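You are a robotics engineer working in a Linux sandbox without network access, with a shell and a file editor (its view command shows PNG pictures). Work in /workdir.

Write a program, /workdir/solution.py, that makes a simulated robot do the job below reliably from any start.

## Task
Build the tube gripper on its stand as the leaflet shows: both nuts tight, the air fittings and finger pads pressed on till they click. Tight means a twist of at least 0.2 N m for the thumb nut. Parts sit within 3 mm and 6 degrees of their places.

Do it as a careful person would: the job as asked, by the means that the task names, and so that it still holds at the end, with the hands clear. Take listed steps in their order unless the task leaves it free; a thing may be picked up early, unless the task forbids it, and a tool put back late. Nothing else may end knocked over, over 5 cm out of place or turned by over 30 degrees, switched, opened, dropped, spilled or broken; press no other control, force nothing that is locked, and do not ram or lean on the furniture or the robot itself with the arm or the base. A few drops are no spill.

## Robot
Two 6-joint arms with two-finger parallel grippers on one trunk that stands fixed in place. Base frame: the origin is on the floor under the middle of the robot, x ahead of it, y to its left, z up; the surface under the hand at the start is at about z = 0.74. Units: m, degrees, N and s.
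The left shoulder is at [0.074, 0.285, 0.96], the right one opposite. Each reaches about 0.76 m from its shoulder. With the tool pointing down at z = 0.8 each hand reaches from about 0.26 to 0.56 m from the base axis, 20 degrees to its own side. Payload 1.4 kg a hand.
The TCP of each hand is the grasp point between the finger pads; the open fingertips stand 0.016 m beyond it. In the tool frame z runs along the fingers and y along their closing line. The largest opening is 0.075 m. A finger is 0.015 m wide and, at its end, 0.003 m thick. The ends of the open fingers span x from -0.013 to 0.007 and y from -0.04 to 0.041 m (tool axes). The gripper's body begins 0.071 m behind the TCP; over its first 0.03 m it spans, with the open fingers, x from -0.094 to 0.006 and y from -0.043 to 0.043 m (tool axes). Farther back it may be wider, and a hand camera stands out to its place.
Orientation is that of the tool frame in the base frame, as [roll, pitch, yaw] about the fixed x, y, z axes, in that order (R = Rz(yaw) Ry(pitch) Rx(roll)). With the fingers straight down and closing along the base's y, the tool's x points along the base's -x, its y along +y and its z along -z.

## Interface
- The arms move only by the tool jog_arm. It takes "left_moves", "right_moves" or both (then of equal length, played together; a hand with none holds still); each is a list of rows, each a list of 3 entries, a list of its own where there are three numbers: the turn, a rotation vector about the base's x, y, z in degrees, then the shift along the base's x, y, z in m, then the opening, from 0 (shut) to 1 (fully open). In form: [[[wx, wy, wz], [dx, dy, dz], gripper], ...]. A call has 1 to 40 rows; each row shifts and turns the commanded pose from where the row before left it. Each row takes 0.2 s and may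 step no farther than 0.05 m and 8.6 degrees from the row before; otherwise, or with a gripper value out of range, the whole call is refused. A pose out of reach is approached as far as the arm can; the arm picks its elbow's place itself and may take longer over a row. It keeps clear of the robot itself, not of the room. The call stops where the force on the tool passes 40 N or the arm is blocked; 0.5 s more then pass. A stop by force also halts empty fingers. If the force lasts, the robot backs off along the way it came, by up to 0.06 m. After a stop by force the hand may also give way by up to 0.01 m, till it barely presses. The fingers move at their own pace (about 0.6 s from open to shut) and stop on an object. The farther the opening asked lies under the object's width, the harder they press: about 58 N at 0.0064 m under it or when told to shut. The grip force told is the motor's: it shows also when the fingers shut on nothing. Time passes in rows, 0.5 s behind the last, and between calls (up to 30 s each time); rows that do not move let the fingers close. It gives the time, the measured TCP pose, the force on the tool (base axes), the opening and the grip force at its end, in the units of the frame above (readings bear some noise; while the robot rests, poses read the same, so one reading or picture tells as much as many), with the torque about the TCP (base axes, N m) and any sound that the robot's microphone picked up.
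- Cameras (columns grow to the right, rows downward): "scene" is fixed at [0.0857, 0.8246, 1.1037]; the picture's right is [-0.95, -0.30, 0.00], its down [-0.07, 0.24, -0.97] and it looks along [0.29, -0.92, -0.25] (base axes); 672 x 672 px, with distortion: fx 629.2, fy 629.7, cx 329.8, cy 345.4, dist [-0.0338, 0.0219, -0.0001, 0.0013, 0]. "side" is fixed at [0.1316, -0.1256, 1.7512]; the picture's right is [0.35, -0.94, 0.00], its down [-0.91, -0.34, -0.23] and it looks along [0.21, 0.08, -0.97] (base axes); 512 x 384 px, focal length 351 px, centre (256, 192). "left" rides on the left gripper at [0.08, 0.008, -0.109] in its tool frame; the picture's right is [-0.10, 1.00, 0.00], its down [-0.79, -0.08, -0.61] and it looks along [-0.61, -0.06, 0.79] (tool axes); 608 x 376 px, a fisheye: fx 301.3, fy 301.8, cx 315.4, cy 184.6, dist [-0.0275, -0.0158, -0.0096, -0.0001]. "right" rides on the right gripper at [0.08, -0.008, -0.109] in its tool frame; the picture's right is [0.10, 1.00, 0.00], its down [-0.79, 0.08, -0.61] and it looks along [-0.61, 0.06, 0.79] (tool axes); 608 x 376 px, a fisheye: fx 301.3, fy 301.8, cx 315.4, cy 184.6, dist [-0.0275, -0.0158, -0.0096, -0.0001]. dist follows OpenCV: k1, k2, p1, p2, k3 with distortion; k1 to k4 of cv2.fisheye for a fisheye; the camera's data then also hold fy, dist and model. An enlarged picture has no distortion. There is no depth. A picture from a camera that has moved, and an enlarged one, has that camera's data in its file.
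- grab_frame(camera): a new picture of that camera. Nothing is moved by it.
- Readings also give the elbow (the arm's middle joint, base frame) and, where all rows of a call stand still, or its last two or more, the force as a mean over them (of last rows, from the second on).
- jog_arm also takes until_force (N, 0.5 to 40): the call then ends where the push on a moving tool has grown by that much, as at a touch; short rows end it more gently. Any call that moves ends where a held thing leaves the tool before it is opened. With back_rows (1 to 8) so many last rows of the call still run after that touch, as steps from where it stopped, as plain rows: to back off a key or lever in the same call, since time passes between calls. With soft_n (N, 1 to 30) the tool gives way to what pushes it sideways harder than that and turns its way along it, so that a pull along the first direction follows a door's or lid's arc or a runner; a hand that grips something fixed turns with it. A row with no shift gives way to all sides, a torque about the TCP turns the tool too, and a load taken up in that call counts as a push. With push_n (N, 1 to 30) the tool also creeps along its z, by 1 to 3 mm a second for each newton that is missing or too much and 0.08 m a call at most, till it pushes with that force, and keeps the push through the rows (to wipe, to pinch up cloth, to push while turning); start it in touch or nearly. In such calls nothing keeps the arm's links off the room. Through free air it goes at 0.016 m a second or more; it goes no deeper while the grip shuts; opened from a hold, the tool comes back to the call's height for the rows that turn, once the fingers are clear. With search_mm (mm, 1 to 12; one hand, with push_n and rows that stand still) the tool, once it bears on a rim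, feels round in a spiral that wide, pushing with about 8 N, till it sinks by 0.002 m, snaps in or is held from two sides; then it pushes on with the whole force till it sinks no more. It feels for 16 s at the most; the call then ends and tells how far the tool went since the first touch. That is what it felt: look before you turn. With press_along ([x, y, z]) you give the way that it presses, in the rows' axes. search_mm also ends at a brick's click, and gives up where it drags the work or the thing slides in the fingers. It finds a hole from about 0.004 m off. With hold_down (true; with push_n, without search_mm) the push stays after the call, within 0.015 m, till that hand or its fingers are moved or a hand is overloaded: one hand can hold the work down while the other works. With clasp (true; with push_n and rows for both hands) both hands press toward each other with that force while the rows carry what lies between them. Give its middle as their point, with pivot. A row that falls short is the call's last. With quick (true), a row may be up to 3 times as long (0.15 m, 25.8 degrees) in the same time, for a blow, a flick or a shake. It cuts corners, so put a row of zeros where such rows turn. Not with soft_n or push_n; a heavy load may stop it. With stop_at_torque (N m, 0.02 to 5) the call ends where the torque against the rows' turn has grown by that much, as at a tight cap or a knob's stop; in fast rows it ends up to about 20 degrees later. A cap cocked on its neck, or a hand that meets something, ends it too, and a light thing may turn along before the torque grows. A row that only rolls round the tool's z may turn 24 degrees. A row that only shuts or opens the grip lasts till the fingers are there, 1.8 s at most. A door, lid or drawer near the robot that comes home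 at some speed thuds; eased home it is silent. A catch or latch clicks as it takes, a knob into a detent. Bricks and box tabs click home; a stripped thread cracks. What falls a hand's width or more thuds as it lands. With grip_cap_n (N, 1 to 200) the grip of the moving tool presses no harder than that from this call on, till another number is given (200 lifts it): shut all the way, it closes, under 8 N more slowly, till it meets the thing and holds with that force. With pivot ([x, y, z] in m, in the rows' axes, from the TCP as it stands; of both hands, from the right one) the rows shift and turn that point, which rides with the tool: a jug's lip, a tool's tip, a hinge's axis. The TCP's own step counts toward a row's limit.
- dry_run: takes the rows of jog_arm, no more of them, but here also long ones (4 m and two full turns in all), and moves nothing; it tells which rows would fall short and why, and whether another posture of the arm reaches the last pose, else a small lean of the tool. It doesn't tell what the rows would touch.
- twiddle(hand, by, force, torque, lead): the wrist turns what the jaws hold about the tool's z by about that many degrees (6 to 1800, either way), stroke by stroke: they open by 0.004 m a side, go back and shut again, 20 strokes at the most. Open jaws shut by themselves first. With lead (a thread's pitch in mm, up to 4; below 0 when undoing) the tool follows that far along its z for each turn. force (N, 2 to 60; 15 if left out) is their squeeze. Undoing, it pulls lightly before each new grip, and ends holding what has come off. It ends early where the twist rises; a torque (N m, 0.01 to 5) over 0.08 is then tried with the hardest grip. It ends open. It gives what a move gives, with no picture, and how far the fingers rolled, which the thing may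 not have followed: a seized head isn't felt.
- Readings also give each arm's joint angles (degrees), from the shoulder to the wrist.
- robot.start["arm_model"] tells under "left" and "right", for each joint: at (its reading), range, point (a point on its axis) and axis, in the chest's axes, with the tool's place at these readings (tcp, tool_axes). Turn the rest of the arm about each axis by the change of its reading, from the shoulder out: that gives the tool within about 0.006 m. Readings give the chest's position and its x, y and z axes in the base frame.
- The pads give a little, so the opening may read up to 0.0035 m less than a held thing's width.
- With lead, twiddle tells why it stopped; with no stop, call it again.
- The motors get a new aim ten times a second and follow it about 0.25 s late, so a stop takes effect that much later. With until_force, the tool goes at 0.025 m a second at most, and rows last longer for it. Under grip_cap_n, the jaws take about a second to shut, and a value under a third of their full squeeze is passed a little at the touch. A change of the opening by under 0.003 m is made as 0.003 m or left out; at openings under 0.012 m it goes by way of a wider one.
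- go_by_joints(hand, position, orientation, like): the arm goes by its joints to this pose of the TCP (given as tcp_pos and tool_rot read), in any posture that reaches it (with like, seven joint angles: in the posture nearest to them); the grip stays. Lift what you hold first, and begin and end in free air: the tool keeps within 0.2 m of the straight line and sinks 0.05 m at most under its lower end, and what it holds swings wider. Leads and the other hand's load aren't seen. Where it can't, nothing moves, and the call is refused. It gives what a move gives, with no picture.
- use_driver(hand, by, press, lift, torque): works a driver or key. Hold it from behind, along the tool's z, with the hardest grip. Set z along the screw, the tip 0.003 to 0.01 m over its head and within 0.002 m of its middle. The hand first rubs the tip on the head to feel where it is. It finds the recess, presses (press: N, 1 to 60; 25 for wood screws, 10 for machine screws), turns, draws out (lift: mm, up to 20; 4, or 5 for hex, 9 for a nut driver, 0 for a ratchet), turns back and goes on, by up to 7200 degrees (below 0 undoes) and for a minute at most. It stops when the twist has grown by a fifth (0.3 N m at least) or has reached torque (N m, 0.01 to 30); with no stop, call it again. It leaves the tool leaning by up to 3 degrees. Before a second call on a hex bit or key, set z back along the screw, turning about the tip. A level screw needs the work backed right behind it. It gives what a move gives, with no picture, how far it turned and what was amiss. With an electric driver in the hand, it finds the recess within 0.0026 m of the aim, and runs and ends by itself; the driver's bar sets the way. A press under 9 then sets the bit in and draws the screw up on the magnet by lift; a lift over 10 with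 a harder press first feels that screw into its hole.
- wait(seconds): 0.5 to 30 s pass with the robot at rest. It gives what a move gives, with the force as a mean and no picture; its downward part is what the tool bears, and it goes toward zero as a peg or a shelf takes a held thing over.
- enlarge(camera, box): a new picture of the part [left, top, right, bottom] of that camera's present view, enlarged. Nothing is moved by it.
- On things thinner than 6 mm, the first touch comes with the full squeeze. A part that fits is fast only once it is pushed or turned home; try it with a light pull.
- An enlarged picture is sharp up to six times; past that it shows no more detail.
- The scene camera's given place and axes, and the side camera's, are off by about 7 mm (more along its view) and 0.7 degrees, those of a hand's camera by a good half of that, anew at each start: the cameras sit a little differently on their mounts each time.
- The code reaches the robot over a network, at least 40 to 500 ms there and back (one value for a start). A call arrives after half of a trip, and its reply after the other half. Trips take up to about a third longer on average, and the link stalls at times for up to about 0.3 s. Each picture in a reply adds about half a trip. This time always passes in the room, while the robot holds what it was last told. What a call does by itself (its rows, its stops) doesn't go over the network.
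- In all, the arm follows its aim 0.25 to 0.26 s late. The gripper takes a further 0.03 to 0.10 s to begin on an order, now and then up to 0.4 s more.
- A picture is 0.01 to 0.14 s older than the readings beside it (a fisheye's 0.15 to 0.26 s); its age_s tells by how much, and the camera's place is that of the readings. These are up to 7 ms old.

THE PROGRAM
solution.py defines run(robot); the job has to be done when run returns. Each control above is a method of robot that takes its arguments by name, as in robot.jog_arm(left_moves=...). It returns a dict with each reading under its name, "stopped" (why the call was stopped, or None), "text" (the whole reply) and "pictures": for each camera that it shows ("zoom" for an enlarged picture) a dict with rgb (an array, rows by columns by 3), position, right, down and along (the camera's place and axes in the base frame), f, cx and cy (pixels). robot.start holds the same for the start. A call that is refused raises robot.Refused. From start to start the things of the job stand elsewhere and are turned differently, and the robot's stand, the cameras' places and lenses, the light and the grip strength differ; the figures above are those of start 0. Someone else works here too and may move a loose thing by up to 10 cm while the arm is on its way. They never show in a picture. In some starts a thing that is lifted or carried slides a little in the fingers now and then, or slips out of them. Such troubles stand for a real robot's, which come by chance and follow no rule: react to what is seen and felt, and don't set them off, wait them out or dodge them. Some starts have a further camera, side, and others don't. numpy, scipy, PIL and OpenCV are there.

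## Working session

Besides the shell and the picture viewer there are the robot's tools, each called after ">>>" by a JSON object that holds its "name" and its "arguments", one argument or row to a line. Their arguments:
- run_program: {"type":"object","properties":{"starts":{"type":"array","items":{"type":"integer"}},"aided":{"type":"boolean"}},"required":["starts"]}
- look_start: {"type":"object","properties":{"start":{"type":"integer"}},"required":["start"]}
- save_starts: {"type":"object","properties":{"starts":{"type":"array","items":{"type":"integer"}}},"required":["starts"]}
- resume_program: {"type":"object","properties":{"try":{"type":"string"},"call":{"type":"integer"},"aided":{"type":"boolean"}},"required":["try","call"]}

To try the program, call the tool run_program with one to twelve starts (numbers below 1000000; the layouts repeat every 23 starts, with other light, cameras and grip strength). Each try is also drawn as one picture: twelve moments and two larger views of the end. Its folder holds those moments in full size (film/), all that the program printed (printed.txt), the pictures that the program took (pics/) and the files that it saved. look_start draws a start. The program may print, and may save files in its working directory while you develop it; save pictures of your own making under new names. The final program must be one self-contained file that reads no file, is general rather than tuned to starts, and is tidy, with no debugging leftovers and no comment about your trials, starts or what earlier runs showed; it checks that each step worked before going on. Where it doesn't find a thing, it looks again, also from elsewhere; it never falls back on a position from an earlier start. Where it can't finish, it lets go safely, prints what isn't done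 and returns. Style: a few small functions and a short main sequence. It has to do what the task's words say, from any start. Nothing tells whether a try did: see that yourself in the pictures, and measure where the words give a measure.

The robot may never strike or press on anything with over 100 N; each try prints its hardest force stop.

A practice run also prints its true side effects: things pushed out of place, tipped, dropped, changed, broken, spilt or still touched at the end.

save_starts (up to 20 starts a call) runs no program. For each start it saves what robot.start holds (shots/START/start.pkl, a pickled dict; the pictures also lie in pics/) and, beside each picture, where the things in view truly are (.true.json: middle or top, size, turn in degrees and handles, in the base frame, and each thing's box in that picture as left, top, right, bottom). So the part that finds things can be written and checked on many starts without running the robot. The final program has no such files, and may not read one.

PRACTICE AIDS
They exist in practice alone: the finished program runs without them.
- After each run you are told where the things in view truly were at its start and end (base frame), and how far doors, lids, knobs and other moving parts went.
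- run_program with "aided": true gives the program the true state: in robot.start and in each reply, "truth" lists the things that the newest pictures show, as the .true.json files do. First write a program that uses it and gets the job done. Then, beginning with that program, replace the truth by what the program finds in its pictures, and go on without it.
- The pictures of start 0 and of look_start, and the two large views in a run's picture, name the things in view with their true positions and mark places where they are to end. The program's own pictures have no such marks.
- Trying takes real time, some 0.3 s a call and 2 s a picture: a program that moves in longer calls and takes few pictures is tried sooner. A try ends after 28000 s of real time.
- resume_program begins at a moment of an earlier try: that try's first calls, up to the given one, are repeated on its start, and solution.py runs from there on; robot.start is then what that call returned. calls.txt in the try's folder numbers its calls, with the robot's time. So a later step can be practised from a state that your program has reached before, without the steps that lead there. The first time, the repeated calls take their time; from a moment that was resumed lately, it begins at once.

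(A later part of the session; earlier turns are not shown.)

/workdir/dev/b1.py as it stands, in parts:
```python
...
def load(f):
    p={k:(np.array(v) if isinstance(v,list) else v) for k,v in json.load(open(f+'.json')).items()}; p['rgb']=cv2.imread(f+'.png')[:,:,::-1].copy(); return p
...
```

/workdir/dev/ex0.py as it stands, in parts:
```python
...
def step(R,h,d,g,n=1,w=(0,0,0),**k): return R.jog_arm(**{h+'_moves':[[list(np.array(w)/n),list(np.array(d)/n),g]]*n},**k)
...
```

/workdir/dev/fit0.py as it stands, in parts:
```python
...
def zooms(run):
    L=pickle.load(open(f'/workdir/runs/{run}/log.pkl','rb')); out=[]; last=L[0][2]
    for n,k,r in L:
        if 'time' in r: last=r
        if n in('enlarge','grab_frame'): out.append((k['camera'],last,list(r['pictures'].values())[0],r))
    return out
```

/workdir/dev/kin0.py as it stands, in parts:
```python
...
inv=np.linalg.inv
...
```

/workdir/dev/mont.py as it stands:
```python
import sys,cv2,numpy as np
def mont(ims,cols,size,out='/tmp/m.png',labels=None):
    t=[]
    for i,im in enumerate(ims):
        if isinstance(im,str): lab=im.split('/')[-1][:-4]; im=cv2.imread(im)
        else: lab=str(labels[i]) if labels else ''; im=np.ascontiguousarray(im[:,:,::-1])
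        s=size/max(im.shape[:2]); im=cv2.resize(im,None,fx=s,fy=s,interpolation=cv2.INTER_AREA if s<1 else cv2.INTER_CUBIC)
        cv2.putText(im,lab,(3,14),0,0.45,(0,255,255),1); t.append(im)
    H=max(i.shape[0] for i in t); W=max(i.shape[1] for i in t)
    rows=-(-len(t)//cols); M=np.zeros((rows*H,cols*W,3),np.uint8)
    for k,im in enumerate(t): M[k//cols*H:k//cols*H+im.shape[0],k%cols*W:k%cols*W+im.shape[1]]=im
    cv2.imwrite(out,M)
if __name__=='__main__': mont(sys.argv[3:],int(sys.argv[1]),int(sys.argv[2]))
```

View /tmp/m.png

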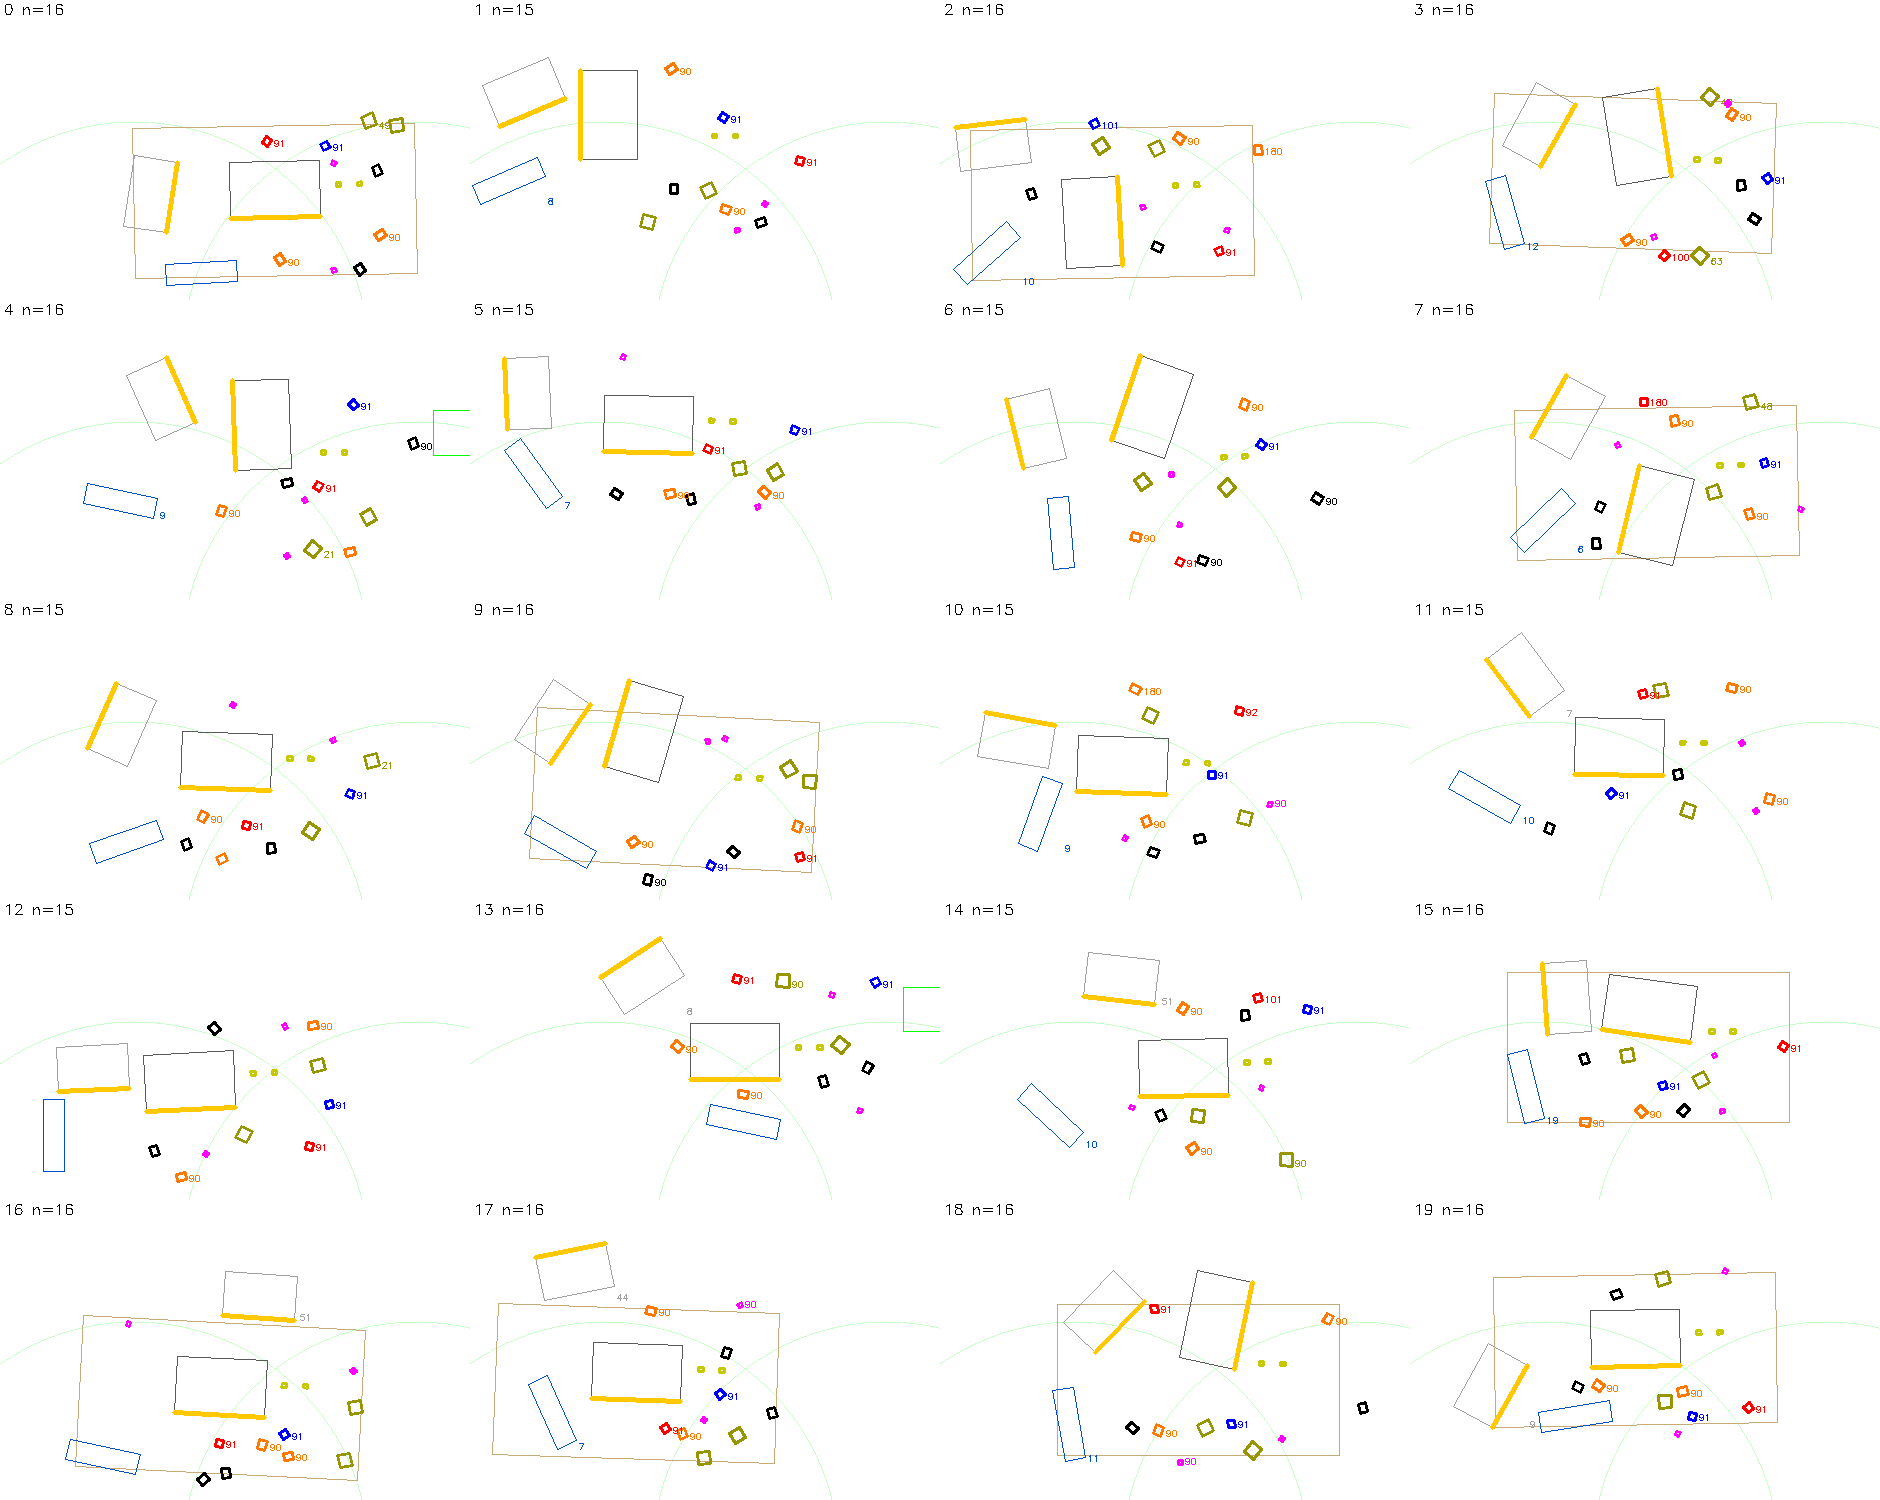

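```bash
cd /workdir/dev; python -c "
from fit0 import *
from mont import mont
Z=zooms('004_start0'); print(len(Z)); print({k:(v if k!='rgb' else v.shape) for k,v in Z[5][2].items()})
mont([z[2]['rgb'] for z in Z[32:]],6,300,labels=list(range(32,len(Z))))"; cat e2.py | head -40
```

```text
48
{'position': array([0.2941, 0.0808, 1.0577]), 'right': array([ 0.2496,  0.9537, -0.1677]), 'down': array([ 0.6823, -0.0503,  0.7294]), 'along': array([ 0.6872, -0.2964, -0.6633]), 'f': 457.4, 'cx': 304.9, 'cy': 460.1, 'age_s': 0.24, 'rgb': (608, 608, 3)}
def run(robot):
    R=Log(robot); P=robot.start['pictures']; h='left'
    try:
        Rr=down(-33,40); T=pose(Rr,np.array([0.428,0.062,0.792])-Rr@[0,0,0.004]); A=T.copy(); A[2,3]+=0.06
        r=cmd(R,h,nominal(h,A),0.4); show('above',r,h)
        r=cmd(R,h,nominal(h,T),0.4,0.012); show('down',r,h)
        r=step(R,h,(0,0,0),0,1); show('grip',r,h); T=true(r,h); u=rv([0,0,-33])@[-1,0,0]; T0=T.copy(); F=10
        for i in range(22):
            r=cmd(R,h,forced(h,T,u*F+[0,0,13]),0,0.006,2); show(f'pull {F}',r,h); print('   dq',ik(h,CMD[h])-q6(r,h))
            s=(true(r,h)[:3,3]-T[:3,3])@u
            if s<0.006: F+=3
            T[:3,3]+=u*max(s,0)
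            if r['stopped'] or (T[:3,3]-T0[:3,3])@u>0.09 or F>33: break
        R.enlarge(camera='scene',box=[190,300,400,480])
        r=cmd(R,h,forced(h,T,[0,0,0]),0,0.01); show('put',r,h)
        r=step(R,h,(0,0,0),1,1); r=step(R,h,(0,0,0.1),1,4); show('end',r,h)
    finally: R.save()
```

View /tmp/m.png

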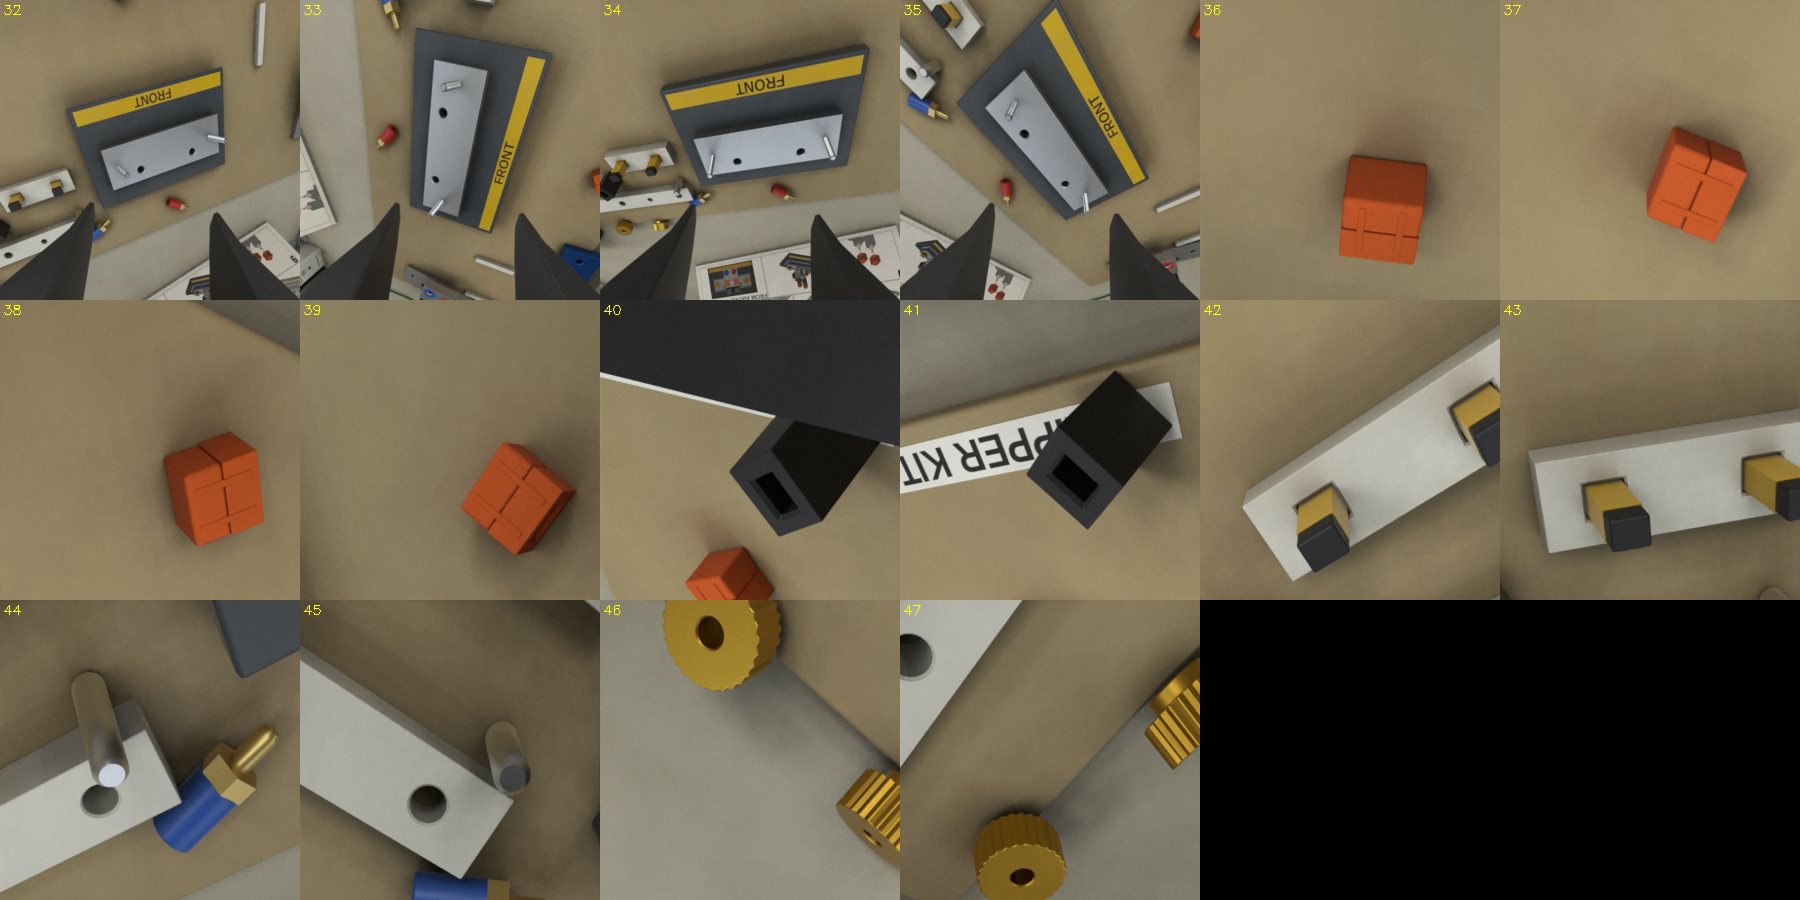

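```bash
mkdir -p /workdir/src; cd /workdir/src; cat > a_math.py <<'E'
"""Builds the tube gripper on its stand. Lengths are in mm, angles in degrees, forces in N."""
import itertools

import cv2
import numpy as np
from numpy.linalg import inv, norm, solve
from scipy.spatial import ConvexHull
from scipy.spatial.transform import Rotation

X, Y, Z = np.eye(3)
TABLE, BOARD = 740, 750


class Trouble(Exception):
    """A step that did not work out."""


# ---------------------------------------------------------------- poses

def pose(turn=(0, 0, 0), shift=(0, 0, 0)):
    """4x4 poses from rotation vectors and shifts; either may be an array of them."""
    w, shift = np.broadcast_arrays(np.radians(turn), shift)
    angle = norm(w, axis=-1)[..., None, None] + 1e-12
    k = np.cross(np.eye(3), w[..., None, :]) / angle
    T = np.zeros(w.shape[:-1] + (4, 4))
    T[..., :3, :3] = np.eye(3) + np.sin(angle) * k + (1 - np.cos(angle)) * k @ k
    T[..., :3, 3], T[..., 3, 3] = shift, 1
    return T


def spin(axis, angle):
    return pose(np.multiply.outer(angle, axis))


def at(x=0, y=0, z=0):
    return pose(shift=np.stack(np.broadcast_arrays(x, y, z), -1))


def nudge(step):
    """The pose of a 6-vector: turn, then shift."""
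    return pose(step[..., :3], step[..., 3:])


def gap(A, B):
    """The 6-vector that leads from pose A to pose B, in the axes of A."""
    D = inv(A) @ B
    return np.concatenate([Rotation.from_matrix(D[..., :3, :3]).as_rotvec(degrees=True), D[..., :3, 3]], -1)


def place(T, points):
    return points @ np.swapaxes(T[..., :3, :3], -1, -2) + T[..., None, :3, 3]


def unit(v):
    return v / (norm(v, axis=-1, keepdims=True) + 1e-12)


def angle(a, b):
    return np.degrees(np.arccos(np.clip((unit(a) * unit(b)).sum(-1), -1, 1)))


def heading(v):
    return np.degrees(np.arctan2(v[..., 1], v[..., 0]))


def facing(axis):
    """The least turn that brings z onto the axis."""
    return pose(unit(np.cross(Z, axis) + 1e-9 * X) * angle(Z, axis)[..., None])


def downward(yaw, pitch=0, roll=0):
    """The tool pointing down, leaning by pitch towards the heading yaw, with its camera behind it."""
    return spin(Z, yaw) @ spin(X, roll) @ spin(Y, 180 - np.asarray(pitch))


# ---------------------------------------------------------------- kinematics

AXES = np.array([Z, Y, Y, Y, X, Z])
LINKS = at(*np.array([[20, 0, 0], [0, 0, 264], [-60, 0, 245], [0, 0, 73.9], [0, 0, 0], [44.1, 0, 166.5]]).T)
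LOW, HIGH = np.array([[-148, -88, 2, -88, -88, -118], [148, 118, 175, 88, 88, 118]])
STIFFNESS = np.radians([80e3, 80e3, 80e3, 10e3, 10e3, 10e3])


def frames(base, q):
    """The frames of the six joints, before each one turns, and last that of the tool."""
    chain = [at(*base)]
    for i, axis in enumerate(AXES):
        chain.append(chain[-1] @ spin(axis, q[..., i]) @ LINKS[i])
    return chain


def joints(base, T):
    """The joint angles for tool poses; not a number where the arm is too short."""
    wrist = T[..., :3, :] @ [-44.1, 0, -166.5, 1] - base
    yaw = heading(wrist)
    R = spin(Z, -yaw) @ T
    pitch, side = np.arctan2(R[..., 0, 2], R[..., 2, 2]) % (2 * np.pi), np.arcsin(-R[..., 1, 2].clip(-1, 1))
    roll = heading((spin(X, -np.degrees(side)) @ spin(Y, -np.degrees(pitch)) @ R)[..., 0])
    r, z = norm(wrist[..., :2], axis=-1) - 20 - 73.9 * np.sin(pitch), wrist[..., 2] - 73.9 * np.cos(pitch)
    upper, fore = 264, np.hypot(60, 245)
    cosine = (r * r + z * z - upper ** 2 - fore ** 2) / (2 * upper * fore)
    bend = np.arccos(np.where(abs(cosine) < 1, cosine, np.nan))
    shoulder = np.arctan2(r, z) - np.arctan2(fore * np.sin(bend), upper + fore * np.cos(bend))
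    elbow = bend + np.arctan2(60, 245)
    return np.stack([yaw, *np.degrees([shoulder, elbow, pitch - shoulder - elbow, side]), roll], -1)


def leeway(q):
    """Degrees to the nearest joint limit or to the stretched elbow."""
    return np.nan_to_num(np.minimum(q - LOW - [0, 0, 22, 0, 0, 0], HIGH - q).min(-1), nan=-99)


E
cat > /workdir/dev/t1.py <<'E'
import sys,pickle; sys.path.insert(0,'/workdir/src')
from a_math import *
np.set_printoptions(suppress=True,precision=2,linewidth=170)
for s in range(0,20,3):
    r=pickle.load(open(f'/workdir/shots/{s}/start.pkl','rb'))
    for h,sg in(('left',1),('right',-1)):
        T=pose(Rotation.from_euler('xyz',r[h+'_tool_rot'],degrees=True).as_rotvec(degrees=True),np.array(r[h+'_tcp_pos'])*1000); b=np.array([60,300*sg,960])
        q=joints(b,T); p=r['pictures'][h]; C=np.eye(4); C[:3]=np.c_[p['right'],p['down'],p['along'],np.array(p['position'])*1000]
        print(s,r['chest position'],q,r[h+'_joint angles'],abs(frames(b,q)[-1]-T).max().round(6),gap(np.eye(4),inv(T)@C))
print(r.keys()); print(r['arm_model']['left'])
E
python /workdir/dev/t1.py
```

```text
0 [0.0001, -0.0, 0.9602] [-46.46  21.75  79.55  78.42  -0.15 -46.26] [46.5, 21.8, 0.0, 79.6, 78.4, 90.2, 46.3] 0.0 [ -28.47  -31.37   91.79   80.25    7.53 -109.84]
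0 [0.0001, -0.0, 0.9602] [  8.75   3.33 102.35  74.04   0.14   8.75] [8.8, 3.3, 0.0, 102.4, 74.0, 90.2, 8.8] 0.0 [ -30.51  -27.7    81.11   80.03   -7.79 -108.81]
3 [-0.0001, 0.0001, 0.9601] [-29.    12.14  92.05  75.66   0.26 -28.9 ] [29.1, 12.1, 0.0, 92.2, 75.6, 89.8, 28.9] 0.0 [ -28.49  -31.37   91.85   80.11    7.79 -109.44]
3 [-0.0001, 0.0001, 0.9601] [32.83 18.76 83.71 77.59 -0.28 32.63] [32.8, 18.7, 0.0, 83.8, 77.5, 89.7, 32.7] 0.0 [ -30.59  -27.75   81.18   80.31   -7.74 -108.95]
6 [-0.0001, 0.0, 0.9598] [-13.19   9.16  95.75  75.03   0.29 -13.19] [13.2, 9.2, 0.0, 95.8, 75.0, 89.7, 13.2] 0.0 [ -28.38  -31.31   91.84   80.3     7.93 -109.64]
6 [-0.0001, 0.0, 0.9598] [-23.37   5.58  99.91  74.05   0.56 -23.27] [-23.4, 5.5, 0.0, 100.0, 74.0, 90.6, -23.2] 0.0 [ -30.5   -27.72   81.16   80.11   -7.77 -108.69]
9 [0.0, 0.0001, 0.9599] [-29.84  13.56  90.29  75.98  -0.1  -29.74] [29.8, 13.6, 0.0, 90.4, 75.9, 90.1, 29.8] 0.0 [ -28.41  -31.34   91.69   80.23    7.96 -109.68]
9 [0.0, 0.0001, 0.9599] [31.65 16.64 86.31 76.65  0.12 31.45] [31.7, 16.6, 0.0, 86.4, 76.6, 90.1, 31.5] 0.0 [ -30.55  -27.75   81.12   80.37   -7.73 -109.08]
12 [-0.0001, 0.0001, 0.9599] [-11.1    6.67  99.1   74.55   0.47 -11.  ] [11.2, 6.6, 0.0, 99.2, 74.5, 89.5, 11.0] 0.0 [ -28.45  -31.45   91.82   80.68    7.89 -109.9 ]
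12 [-0.0001, 0.0001, 0.9599] [-23.93   5.48 100.5   73.77   0.55 -23.84] [-24.0, 5.4, 0.0, 100.6, 73.7, 90.6, -23.9] 0.0 [ -30.58  -27.8    81.1    79.99   -8.08 -109.02]
15 [0.0002, 0.0001, 0.96] [34.55  4.37 91.8  83.21 -0.55 34.36] [-34.5, 4.4, 0.0, 91.8, 83.2, 90.6, -34.3] 0.0 [ -28.41  -31.22   91.81   79.9     7.81 -109.78]
15 [0.0002, 0.0001, 0.96] [32.32 17.72 84.79 76.9   0.01 32.12] [32.3, 17.7, 0.0, 84.9, 76.9, 90.1, 32.1] 0.0 [ -30.56  -27.62   81.09   80.18   -7.55 -108.84]
18 [0.0, 0.0002, 0.9602] [ 30.18   4.48 101.36  73.82  -0.61  30.08] [-30.2, 4.4, 0.0, 101.4, 73.8, 90.6, -30.1] 0.0 [ -28.45  -31.35   91.76   80.29    7.78 -109.71]
18 [0.0, 0.0002, 0.9602] [26.84  8.56 88.51 82.8   0.18 26.64] [26.9, 8.6, 0.0, 88.5, 82.8, 90.2, 26.7] 0.0 [ -30.47  -27.74   81.09   80.15   -7.41 -108.97]
dict_keys(['stopped', 'text', 'time', 'left_tcp_pos', 'left_tool_rot', 'left_ft_force', 'left_wrist_torque', 'left_width', 'left_grasp_force', 'left_joint angles', 'left_elbow', 'right_tcp_pos', 'right_tool_rot', 'right_ft_force', 'right_wrist_torque', 'right_width', 'right_grasp_force', 'right_joint angles', 'right_elbow', 'chest position', 'chest axes', 'pictures', 'arm_model'])
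{'at': [-30.2, 4.44, 0.0, 101.43, 73.76, 90.6, -30.1], 'range': [[-148.0, 173.0], [-88.0, 118.0], [0.0, 0.0], [2.0, 175.0], [-88.0, 88.0], [2.0, 178.0], [-118.0, 118.0]], 'point': [[0.06, 0.3, -0.0409], [0.0773, 0.31, 0.0], [0.0773, 0.31, 0.0], [0.095, 0.3203, 0.2632], [0.3128, 0.4471, 0.2539], [0.3474, 0.4673, 0.1802], [0.3132, 0.4478, 0.1446]], 'axis': [[0.0, 0.0, -1.0], [-0.5031, 0.8643, 0.0], [0.0, 0.0, 0.0], [-0.5031, 0.8643, 0.0], [-0.5031, 0.8643, 0.0], [0.8642, 0.5031, 0.0066], [-0.0004, -0.0123, 0.9999]], 'slides': [False, False, False, False, False, False, False], 'tcp': [0.2693, 0.4494, 0.0136], 'tool_axes': [[-1.0, -0.0018, -0.0005], [-0.0018, 0.9999, 0.0123], [0.0004, 0.0123, -0.9999]]}
```

```bash
cd /workdir/src; cat > b_shape.py <<'E'
# ---------------------------------------------------------------- shapes

def rect(width, depth, z, x=0, y=0):
    return np.array([[-1, -1, 0], [1, -1, 0], [1, 1, 0], [-1, 1, 0]]) * [width / 2, depth / 2, 0] + [x, y, z]


def ring(diameter, z, x=0, y=0, corners=20):
    return place(spin(Z, np.arange(corners) * 360 / corners), X[None] * diameter / 2)[:, 0] + [x, y, z]


def slab(width, depth, bottom, top, x=0, y=0):
    return np.vstack([rect(width, depth, z, x, y) for z in (bottom, top)])


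def rod(diameter, bottom, top, x=0, y=0, corners=20):
    return np.vstack([ring(diameter, z, x, y, corners) for z in (bottom, top)])


class Shape:
    """Convex solids (corners, colour) and flat marks (outline, colour), as bounding planes and sample points."""

    def __init__(self, solids=(), marks=(), step=2):
        self.solids, self.marks, self.step = list(solids), list(marks), step
        self.planes, self.edges, self.faces = [], [np.zeros((0, 12))], [np.zeros((0, 7))]
        for corners, colour in self.solids:
            self.add_solid(ConvexHull(corners), colour)
        for outline, colour in self.marks:
            normal = unit(np.cross(outline[1] - outline[0], outline[2] - outline[1]))
            for a, b in zip(outline, np.roll(outline, 1, 0)):
                self.add_edge(a, b, normal, normal)
            for triangle in zip(outline[1:], outline[2:], itertools.repeat(outline[0])):
                self.add_face(np.array(triangle), normal, colour)
        self.edges, self.faces = np.vstack(self.edges), np.vstack(self.faces)
        self.corners = np.vstack([corners for corners, _ in self.solids + self.marks])
        self.middle = (self.corners.min(0) + self.corners.max(0)) / 2
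        self.radius = norm(self.corners - self.middle, axis=1).max()

    def add_solid(self, hull, colour):
        self.planes.append(np.unique(hull.equations.round(6), axis=0))
        normals = hull.equations[:, :3]
        for i, triangle in enumerate(hull.simplices):
            self.add_face(hull.points[triangle], normals[i], colour)
            for k, j in enumerate(hull.neighbors[i]):
                if j > i and normals[i] @ normals[j] < 0.9999:
                    self.add_edge(*hull.points[np.delete(triangle, k)], normals[i], normals[j])

    def add_edge(self, a, b, first, second):
        count = max(1, int(norm(b - a) / self.step))
        points = a + (np.arange(count)[:, None] + 0.5) / count * (b - a)
        self.edges.append(np.c_[points, np.tile(np.r_[unit(b - a), first, second], (count, 1))])

    def add_face(self, triangle, normal, colour):
        count = 1 + int(norm(np.cross(*(triangle[1:] - triangle[0]))) / (4 * self.step ** 2))
        u, v = np.sqrt((np.arange(count) + 0.5) / count), (np.arange(count) * 0.618 + 0.5) % 1
        points = np.c_[1 - u, u * (1 - v), u * v] @ triangle
        self.faces.append(np.c_[points, np.tile(np.r_[normal, colour], (count, 1))])

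    def planes_at(self, T):
        return [planes @ inv(T) for planes in self.planes]


def outside(solids, points):
    """How far each point lies outside all the solids, each given by its planes."""
    if not solids:
        return np.full(points.shape[:-1], 999.0)
    planes = np.vstack(solids)
    starts = np.cumsum([0] + [len(p) for p in solids[:-1]])
    return np.maximum.reduceat(points @ planes[:, :3].T + planes[:, 3], starts, -1).min(-1)


def hidden(solids, points, eye, margin=-0.25):
    """Which points the solids, grown by the margin, hide from the eye."""
    if not solids or not len(points):
        return np.zeros(len(points), bool)
    planes = np.vstack(solids)
    starts = np.cumsum([0] + [len(p) for p in solids[:-1]])
    rate = (eye - points) @ planes[:, :3].T + 1e-9
    cross = (margin - points @ planes[:, :3].T - planes[:, 3]) / rate
    enter = np.maximum.reduceat(np.where(rate < 0, cross, 0), starts, 1).clip(0)
    return (enter < np.minimum.reduceat(np.where(rate > 0, cross, 1), starts, 1).clip(max=1)).any(1)


E
cat > /workdir/dev/x1.py <<'E'
import pickle,time
class Log:
    def __init__(s,robot): s.r=robot; s.start=robot.start; s.log=[('start',{},robot.start)]; s.Refused=robot.Refused
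    def __getattr__(s,n):
        def f(**k):
            r=getattr(s.r,n)(**k); s.log.append((n,k,r)); return r
        return f
    def save(s): pickle.dump(s.log,open('log.pkl','wb'))
class Arm:
    def __init__(s,robot,side):
        s.robot,s.side=robot,side; s.sign=1 if side=='left' else -1; s.base=np.array([60,300*s.sign,960]); s.read(robot.start); s.aim=s.q.copy()
        p=robot.start['pictures'][side]; C=np.eye(4); C[:3]=np.c_[p['right'],p['down'],p['along'],np.array(p['position'])*1000]; s.mount=inv(frames(s.base,s.q)[-1])@C
    def read(s,r):
        s.q=joints(s.base,pose(Rotation.from_euler('xyz',r[s.side+'_tool_rot'],degrees=True).as_rotvec(degrees=True),np.array(r[s.side+'_tcp_pos'])*1000))
    def move(s,q,g=0):
        fine=np.linspace(s.aim,q,40); P=frames(s.base,fine)[-1]; d=gap(P[:-1],P[1:]); c=np.r_[0,np.cumsum(np.maximum(norm(d[:,3:],axis=1)/45,norm(d[:,:3],axis=1)/8))]
        t=np.linspace(0,c[-1],int(c[-1])+2); P=frames(s.base,np.array([np.interp(t,c,k) for k in fine.T]).T)[-1]
        w=Rotation.from_matrix(P[1:,:3,:3]@P[:-1,:3,:3].transpose(0,2,1)).as_rotvec(degrees=True); d=np.diff(P[:,:3,3],axis=0)/1000
        r=s.robot.jog_arm(**{s.side+'_moves':[[a.tolist(),b.tolist(),g] for a,b in zip(w,d)]}); s.read(r); s.aim=q
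        if r['stopped']: print('STOP',r['stopped']); s.aim=s.q
    def shot(s,Xp,half):
        c=place(inv(frames(s.base,s.q)[-1]@s.mount),np.array([Xp]))[0]; u,v=np.array([315,185])+297*np.radians(angle(c,Z))*unit(c[:2]); hv=min(half,v,376-v)
        return s.robot.enlarge(camera=s.side,box=[int(max(0,u-half)),int(v-hv),int(min(608,u+half)),int(v+hv)])
    def look(s,Xp,roll,pitch=0,side=0,z=985,d=(-.33,0,.94)):
        best=None; hd=heading(np.array(Xp)-s.base)
        for zz in(z,z-20):
          for p in range(-10,50,5):
            R=downward(hd,p,side)@spin(Z,roll); v=R[:3,:3]@unit(np.array(d)); c=R[:3,:3]@s.mount[:3,3]; t=(zz+c[2]-Xp[2])/-v[2]
            T=at(*(Xp-t*v-c))@R; q=joints(s.base,T); r=norm(T[:2,3]-s.base[:2])
            if leeway(q)>5 and T[0,3]<560 and r>150 and T[0,3]>190 and T[1,3]*s.sign>-120 and (best is None or abs(p-pitch)+z-zz<best[0]): best=(abs(p-pitch)+z-zz,q)
        if best is None: print('no view',s.side,Xp,roll); return False
        s.move(best[1]); return True
def run(robot):
    R=Log(robot); print('t0',time.time()); A=[Arm(R,h) for h in('left','right')]
    st=np.array([t for t in robot.start['truth'] if t['name']=='gripper stand'][0]['centre'])*1000
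    park=lambda a:a.move(np.array([35*a.sign,-12,108,72,0,0.]))
    try:
        for a in A: park(a)
        for a,ys in zip(A,((400,180),(-260,-40))):
            for x,y in((330,ys[0]),(580,ys[0]),(580,ys[1]),(330,ys[1])):
                if a.look(np.array([x,y,750.]),0): a.shot([x,y,750],150)
            for roll,p,sd in((0,0,0),(70,0,0),(60,25,20),(0,30,0),(-60,25,-20),(-70,0,0)):
                if a.look(st,roll,p,sd,985): a.shot(st,110)
            park(a)
    finally: R.save(); print('t1',time.time())
E
cd /workdir; cat src/a_math.py dev/x1.py > solution.py
```

```text
(no output)
```

>>> {"name": "run_program", "arguments": {
  "starts": [1,3,14,17],
  "aided": true
}}

```text
start 1: the program ran to its end; ended at 56 s after 42 calls; force stops 0; side effects: none; picture: runs/012_start1/film.png
truly, at the start (base frame, m): gripper stand middle [0.574, 0.289, 0.782], turned -180.0 degrees; spacer plate middle [0.434, 0.502, 0.757], turned -67.0 degrees; gripper body middle [0.623, 0.47, 0.81], turned -67.0 degrees; dowel pin middle [0.385, -0.043, 0.766], turned -36.0 degrees; jaw sensor middle [0.53, 0.065, 0.772], turned -90.0 degrees; gripper finger middle [0.345, -0.034, 0.767], turned -160.0 degrees; dowel pin middle [0.329, 0.016, 0.756], turned -82.0 degrees; jaw sensor middle [0.53, 0.02, 0.772], turned -90.0 degrees; gripper finger middle [0.417, 0.151, 0.767], turned -89.0 degrees; thumb nut middle [0.414, 0.078, 0.758], turned 26.0 degrees; red air fitting middle [0.477, -0.117, 0.747], turned -103.0 degrees; finger pad middle [0.373, 0.041, 0.758], turned 160.0 degrees; thumb nut middle [0.347, 0.206, 0.758], turned -16.0 degrees; blue air fitting middle [0.569, 0.046, 0.757], turned -36.0 degrees; finger pad middle [0.672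, 0.157, 0.75], turned 31.0 degrees; brown mailer left front ear middle [0.368, -0.355, 0.741], turned to -0.0 degrees (shut 90.0, open 0.0)
truly, at the end (base frame, m): gripper stand middle [0.574, 0.289, 0.782], turned -180.0 degrees; spacer plate middle [0.434, 0.502, 0.757], turned -67.0 degrees; gripper body middle [0.623, 0.47, 0.81], turned -67.0 degrees; dowel pin middle [0.385, -0.043, 0.766], turned -36.0 degrees; jaw sensor middle [0.53, 0.065, 0.772], turned -90.0 degrees; gripper finger middle [0.345, -0.034, 0.767], turned -160.0 degrees; dowel pin middle [0.329, 0.016, 0.756], turned -82.0 degrees; jaw sensor middle [0.53, 0.02, 0.772], turned -90.0 degrees; gripper finger middle [0.417, 0.151, 0.767], turned -89.0 degrees; thumb nut middle [0.414, 0.078, 0.758], turned 26.0 degrees; red air fitting middle [0.477, -0.117, 0.747], turned -103.0 degrees; finger pad middle [0.373, 0.041, 0.758], turned 160.0 degrees; thumb nut middle [0.347, 0.206, 0.758], turned -16.0 degrees; blue air fitting middle [0.569, 0.046, 0.757], turned -36.0 degrees; finger pad middle [0.672, 0.157, 0.75], turned 31.0 degrees; brown mailer front wall middle [0.367, -0.49, 0.741], turned to 0.0 degrees (shut 90.0, open 0.0)
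truly, parts that move: brown mailer left front ear turns from 90 (shut) to 0 (open) degrees: -0 at the start, -0 to -0 on the way, -0 at the end; brown mailer front wall turns from 90 (shut) to 0 (open) degrees: 0 at the start, 0 to 0 on the way, 0 at the end
t0 1798118116.1600623
no view right [574. 289. 782.] 70
t1 1798118181.7163718

start 3: the program ran to its end; ended at 48 s after 44 calls; force stops 0; side effects: none; picture: runs/012_start3/film.png
truly, at the start (base frame, m): gripper stand middle [0.527, 0.102, 0.782], turned 9.0 degrees; spacer plate middle [0.367, 0.383, 0.761], turned -164.0 degrees; gripper body middle [0.554, 0.311, 0.81], turned -29.0 degrees; dowel pin middle [0.599, -0.091, 0.766], turned 128.0 degrees; jaw sensor middle [0.48, -0.025, 0.772], turned -92.0 degrees; gripper finger middle [0.425, -0.12, 0.767], turned 93.0 degrees; dowel pin middle [0.315, 0.066, 0.766], turned 107.0 degrees; jaw sensor middle [0.478, -0.07, 0.772], turned -92.0 degrees; gripper finger middle [0.353, -0.148, 0.767], turned -33.0 degrees; thumb nut middle [0.613, -0.053, 0.752], turned 48.0 degrees; red air fitting middle [0.275, 0.044, 0.75], turned 138.0 degrees; finger pad middle [0.309, 0.122, 0.758], turned -146.0 degrees; thumb nut middle [0.275, -0.032, 0.753], turned -134.0 degrees; blue air fitting middle [0.439, -0.176, 0.757], turned 37.0 degrees; finger pad middle [0.575, -0.1, 0.758], turned 59.0 degrees; beige kit board middle [0.45, 0.111, 0.752], turned -92.0 degrees
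truly, at the end (base frame, m): gripper stand middle [0.527, 0.102, 0.782], turned 9.0 degrees; spacer plate middle [0.367, 0.383, 0.761], turned -164.0 degrees; gripper body middle [0.554, 0.311, 0.81], turned -29.0 degrees; dowel pin middle [0.599, -0.091, 0.766], turned 128.0 degrees; jaw sensor middle [0.48, -0.025, 0.772], turned -92.0 degrees; gripper finger middle [0.425, -0.12, 0.767], turned 93.0 degrees; dowel pin middle [0.315, 0.066, 0.766], turned 107.0 degrees; jaw sensor middle [0.478, -0.07, 0.772], turned -92.0 degrees; gripper finger middle [0.353, -0.148, 0.767], turned -33.0 degrees; thumb nut middle [0.613, -0.053, 0.752], turned 48.0 degrees; red air fitting middle [0.275, 0.044, 0.75], turned 138.0 degrees; finger pad middle [0.309, 0.122, 0.758], turned -146.0 degrees; thumb nut middle [0.275, -0.032, 0.753], turned -134.0 degrees; blue air fitting middle [0.439, -0.176, 0.757], turned 37.0 degrees; finger pad middle [0.575, -0.1, 0.758], turned 59.0 degrees; brown mailer left front ear middle [0.318, -0.455, 0.741], turned to -0.0 degrees (shut 90.0, open 0.0)
truly, parts that move: brown mailer left front ear turns from 90 (shut) to 0 (open) degrees: -0 at the start, -0 to -0 on the way, -0 at the end
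t0 1798118119.2854302
t1 1798118182.9188085

start 14: the program ran to its end; ended at 55 s after 44 calls; force stops 0; side effects: none; picture: runs/012_start14/film.png
truly, at the start (base frame, m): gripper stand middle [0.462, 0.067, 0.782], turned -89.0 degrees; spacer plate middle [0.36, 0.35, 0.759], turned 47.0 degrees; gripper body middle [0.652, 0.199, 0.798], turned -96.0 degrees; dowel pin middle [0.378, 0.177, 0.766], turned -16.0 degrees; jaw sensor middle [0.474, -0.068, 0.772], turned -89.0 degrees; gripper finger middle [0.361, 0.115, 0.767], turned 111.0 degrees; dowel pin middle [0.419, -0.099, 0.766], turned 162.0 degrees; jaw sensor middle [0.475, -0.113, 0.772], turned -89.0 degrees; gripper finger middle [0.574, -0.064, 0.767], turned 94.0 degrees; thumb nut middle [0.36, 0.036, 0.758], turned 84.0 degrees; red air fitting middle [0.61, -0.092, 0.751], turned -74.0 degrees; finger pad middle [0.291, 0.047, 0.758], turned -145.0 degrees; thumb nut middle [0.266, -0.152, 0.753], turned 89.0 degrees; blue air fitting middle [0.586, -0.197, 0.757], turned -92.0 degrees; finger pad middle [0.588, 0.068, 0.758], turned -123.0 degrees; brown mailer left front ear middle [0.318, -0.505, 0.741], turned to -0.0 degrees (shut 90.0, open 0.0)
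truly, at the end (base frame, m): gripper stand middle [0.462, 0.067, 0.782], turned -89.0 degrees; spacer plate middle [0.36, 0.35, 0.759], turned 47.0 degrees; gripper body middle [0.652, 0.199, 0.798], turned -96.0 degrees; dowel pin middle [0.378, 0.177, 0.766], turned -16.0 degrees; jaw sensor middle [0.474, -0.068, 0.772], turned -89.0 degrees; gripper finger middle [0.361, 0.115, 0.767], turned 111.0 degrees; dowel pin middle [0.419, -0.099, 0.766], turned 162.0 degrees; jaw sensor middle [0.475, -0.113, 0.772], turned -89.0 degrees; gripper finger middle [0.574, -0.064, 0.767], turned 94.0 degrees; thumb nut middle [0.36, 0.036, 0.758], turned 84.0 degrees; red air fitting middle [0.61, -0.092, 0.751], turned -74.0 degrees; finger pad middle [0.291, 0.047, 0.758], turned -145.0 degrees; thumb nut middle [0.266, -0.152, 0.753], turned 89.0 degrees; blue air fitting middle [0.586, -0.197, 0.757], turned -92.0 degrees; finger pad middle [0.588, 0.068, 0.758], turned -123.0 degrees; brown mailer left front ear middle [0.318, -0.505, 0.741], turned to -0.0 degrees (shut 90.0, open 0.0)
truly, parts that move: brown mailer left front ear turns from 90 (shut) to 0 (open) degrees: -0 at the start, -0 to -0 on the way, -0 at the end
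t0 1798118114.5351715
t1 1798118183.0299523

start 17: the program ran to its end; ended at 49 s after 44 calls; force stops 0; side effects: none; picture: runs/012_start17/film.png
truly, at the start (base frame, m): gripper stand middle [0.453, 0.23, 0.782], turned -92.0 degrees; spacer plate middle [0.367, 0.409, 0.763], turned 24.0 degrees; gripper body middle [0.666, 0.362, 0.793], turned 101.0 degrees; dowel pin middle [0.595, 0.01, 0.744], turned -62.0 degrees; jaw sensor middle [0.458, 0.094, 0.772], turned -92.0 degrees; gripper finger middle [0.494, 0.04, 0.767], turned -108.0 degrees; dowel pin middle [0.351, 0.087, 0.766], turned 53.0 degrees; jaw sensor middle [0.456, 0.049, 0.772], turned -92.0 degrees; gripper finger middle [0.366, -0.058, 0.767], turned 105.0 degrees; thumb nut middle [0.318, 0.016, 0.758], turned 30.0 degrees; red air fitting middle [0.333, 0.169, 0.757], turned -59.0 degrees; finger pad middle [0.583, 0.2, 0.758], turned 166.0 degrees; thumb nut middle [0.27, 0.087, 0.758], turned 5.0 degrees; blue air fitting middle [0.406, 0.053, 0.757], turned 36.0 degrees; finger pad middle [0.322, 0.133, 0.758], turned 108.0 degrees; beige kit board middle [0.428, 0.231, 0.752], turned -92.0 degrees
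truly, at the end (base frame, m): gripper stand middle [0.453, 0.23, 0.782], turned -92.0 degrees; spacer plate middle [0.367, 0.409, 0.763], turned 24.0 degrees; gripper body middle [0.666, 0.362, 0.793], turned 101.0 degrees; dowel pin middle [0.595, 0.01, 0.744], turned -62.0 degrees; jaw sensor middle [0.458, 0.094, 0.772], turned -92.0 degrees; gripper finger middle [0.494, 0.04, 0.767], turned -108.0 degrees; dowel pin middle [0.351, 0.087, 0.766], turned 53.0 degrees; jaw sensor middle [0.456, 0.049, 0.772], turned -92.0 degrees; gripper finger middle [0.366, -0.058, 0.767], turned 105.0 degrees; thumb nut middle [0.318, 0.016, 0.758], turned 30.0 degrees; red air fitting middle [0.333, 0.169, 0.757], turned -59.0 degrees; finger pad middle [0.583, 0.2, 0.758], turned 166.0 degrees; thumb nut middle [0.27, 0.087, 0.758], turned 5.0 degrees; blue air fitting middle [0.406, 0.053, 0.757], turned 36.0 degrees; finger pad middle [0.322, 0.133, 0.758], turned 108.0 degrees; brown mailer front wall middle [0.317, -0.49, 0.741], turned to 0.0 degrees (shut 90.0, open 0.0)
truly, parts that move: brown mailer left front ear turns from 90 (shut) to 0 (open) degrees: -0 at the start, -0 to -0 on the way, -0 at the end; brown mailer front wall turns from 90 (shut) to 0 (open) degrees: 0 at the start, 0 to 0 on the way, 0 at the end
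t0 1798118119.1806948
t1 1798118185.2771046
```

```bash
cd /workdir; ls runs | tail -5; grep -h '^t[01]' runs/01[2-9]*/printed.txt; du -sh runs; df -h /workdir | tail -1
```

```text
011_start0
012_start1
012_start14
012_start17
012_start3
t0 1798118116.1600623
t1 1798118181.7163718
t0 1798118114.5351715
t1 1798118183.0299523
t0 1798118119.1806948
t1 1798118185.2771046
t0 1798118119.2854302
t1 1798118182.9188085
370M	runs
/dev/vda        252G  1.8G   80G   3% /
```

```bash
cd /workdir/dev; rm -f /tmp/m.png; python -c "
from fit0 import *
from mont import mont
ims=[]
for s in (1,3,14,17):
    Z=zooms('012_start%d'%s); l=[z for z in Z if z[0]=='left']; r=[z for z in Z if z[0]=='right']; ims+=[z[2]['rgb'] for z in l[1:3]+r[1:4]]
print(l[0][2]['f'],l[0][2]['rgb'].shape)
mont(ims,5,380)"
```

```text
456.3 (608, 608, 3)
```

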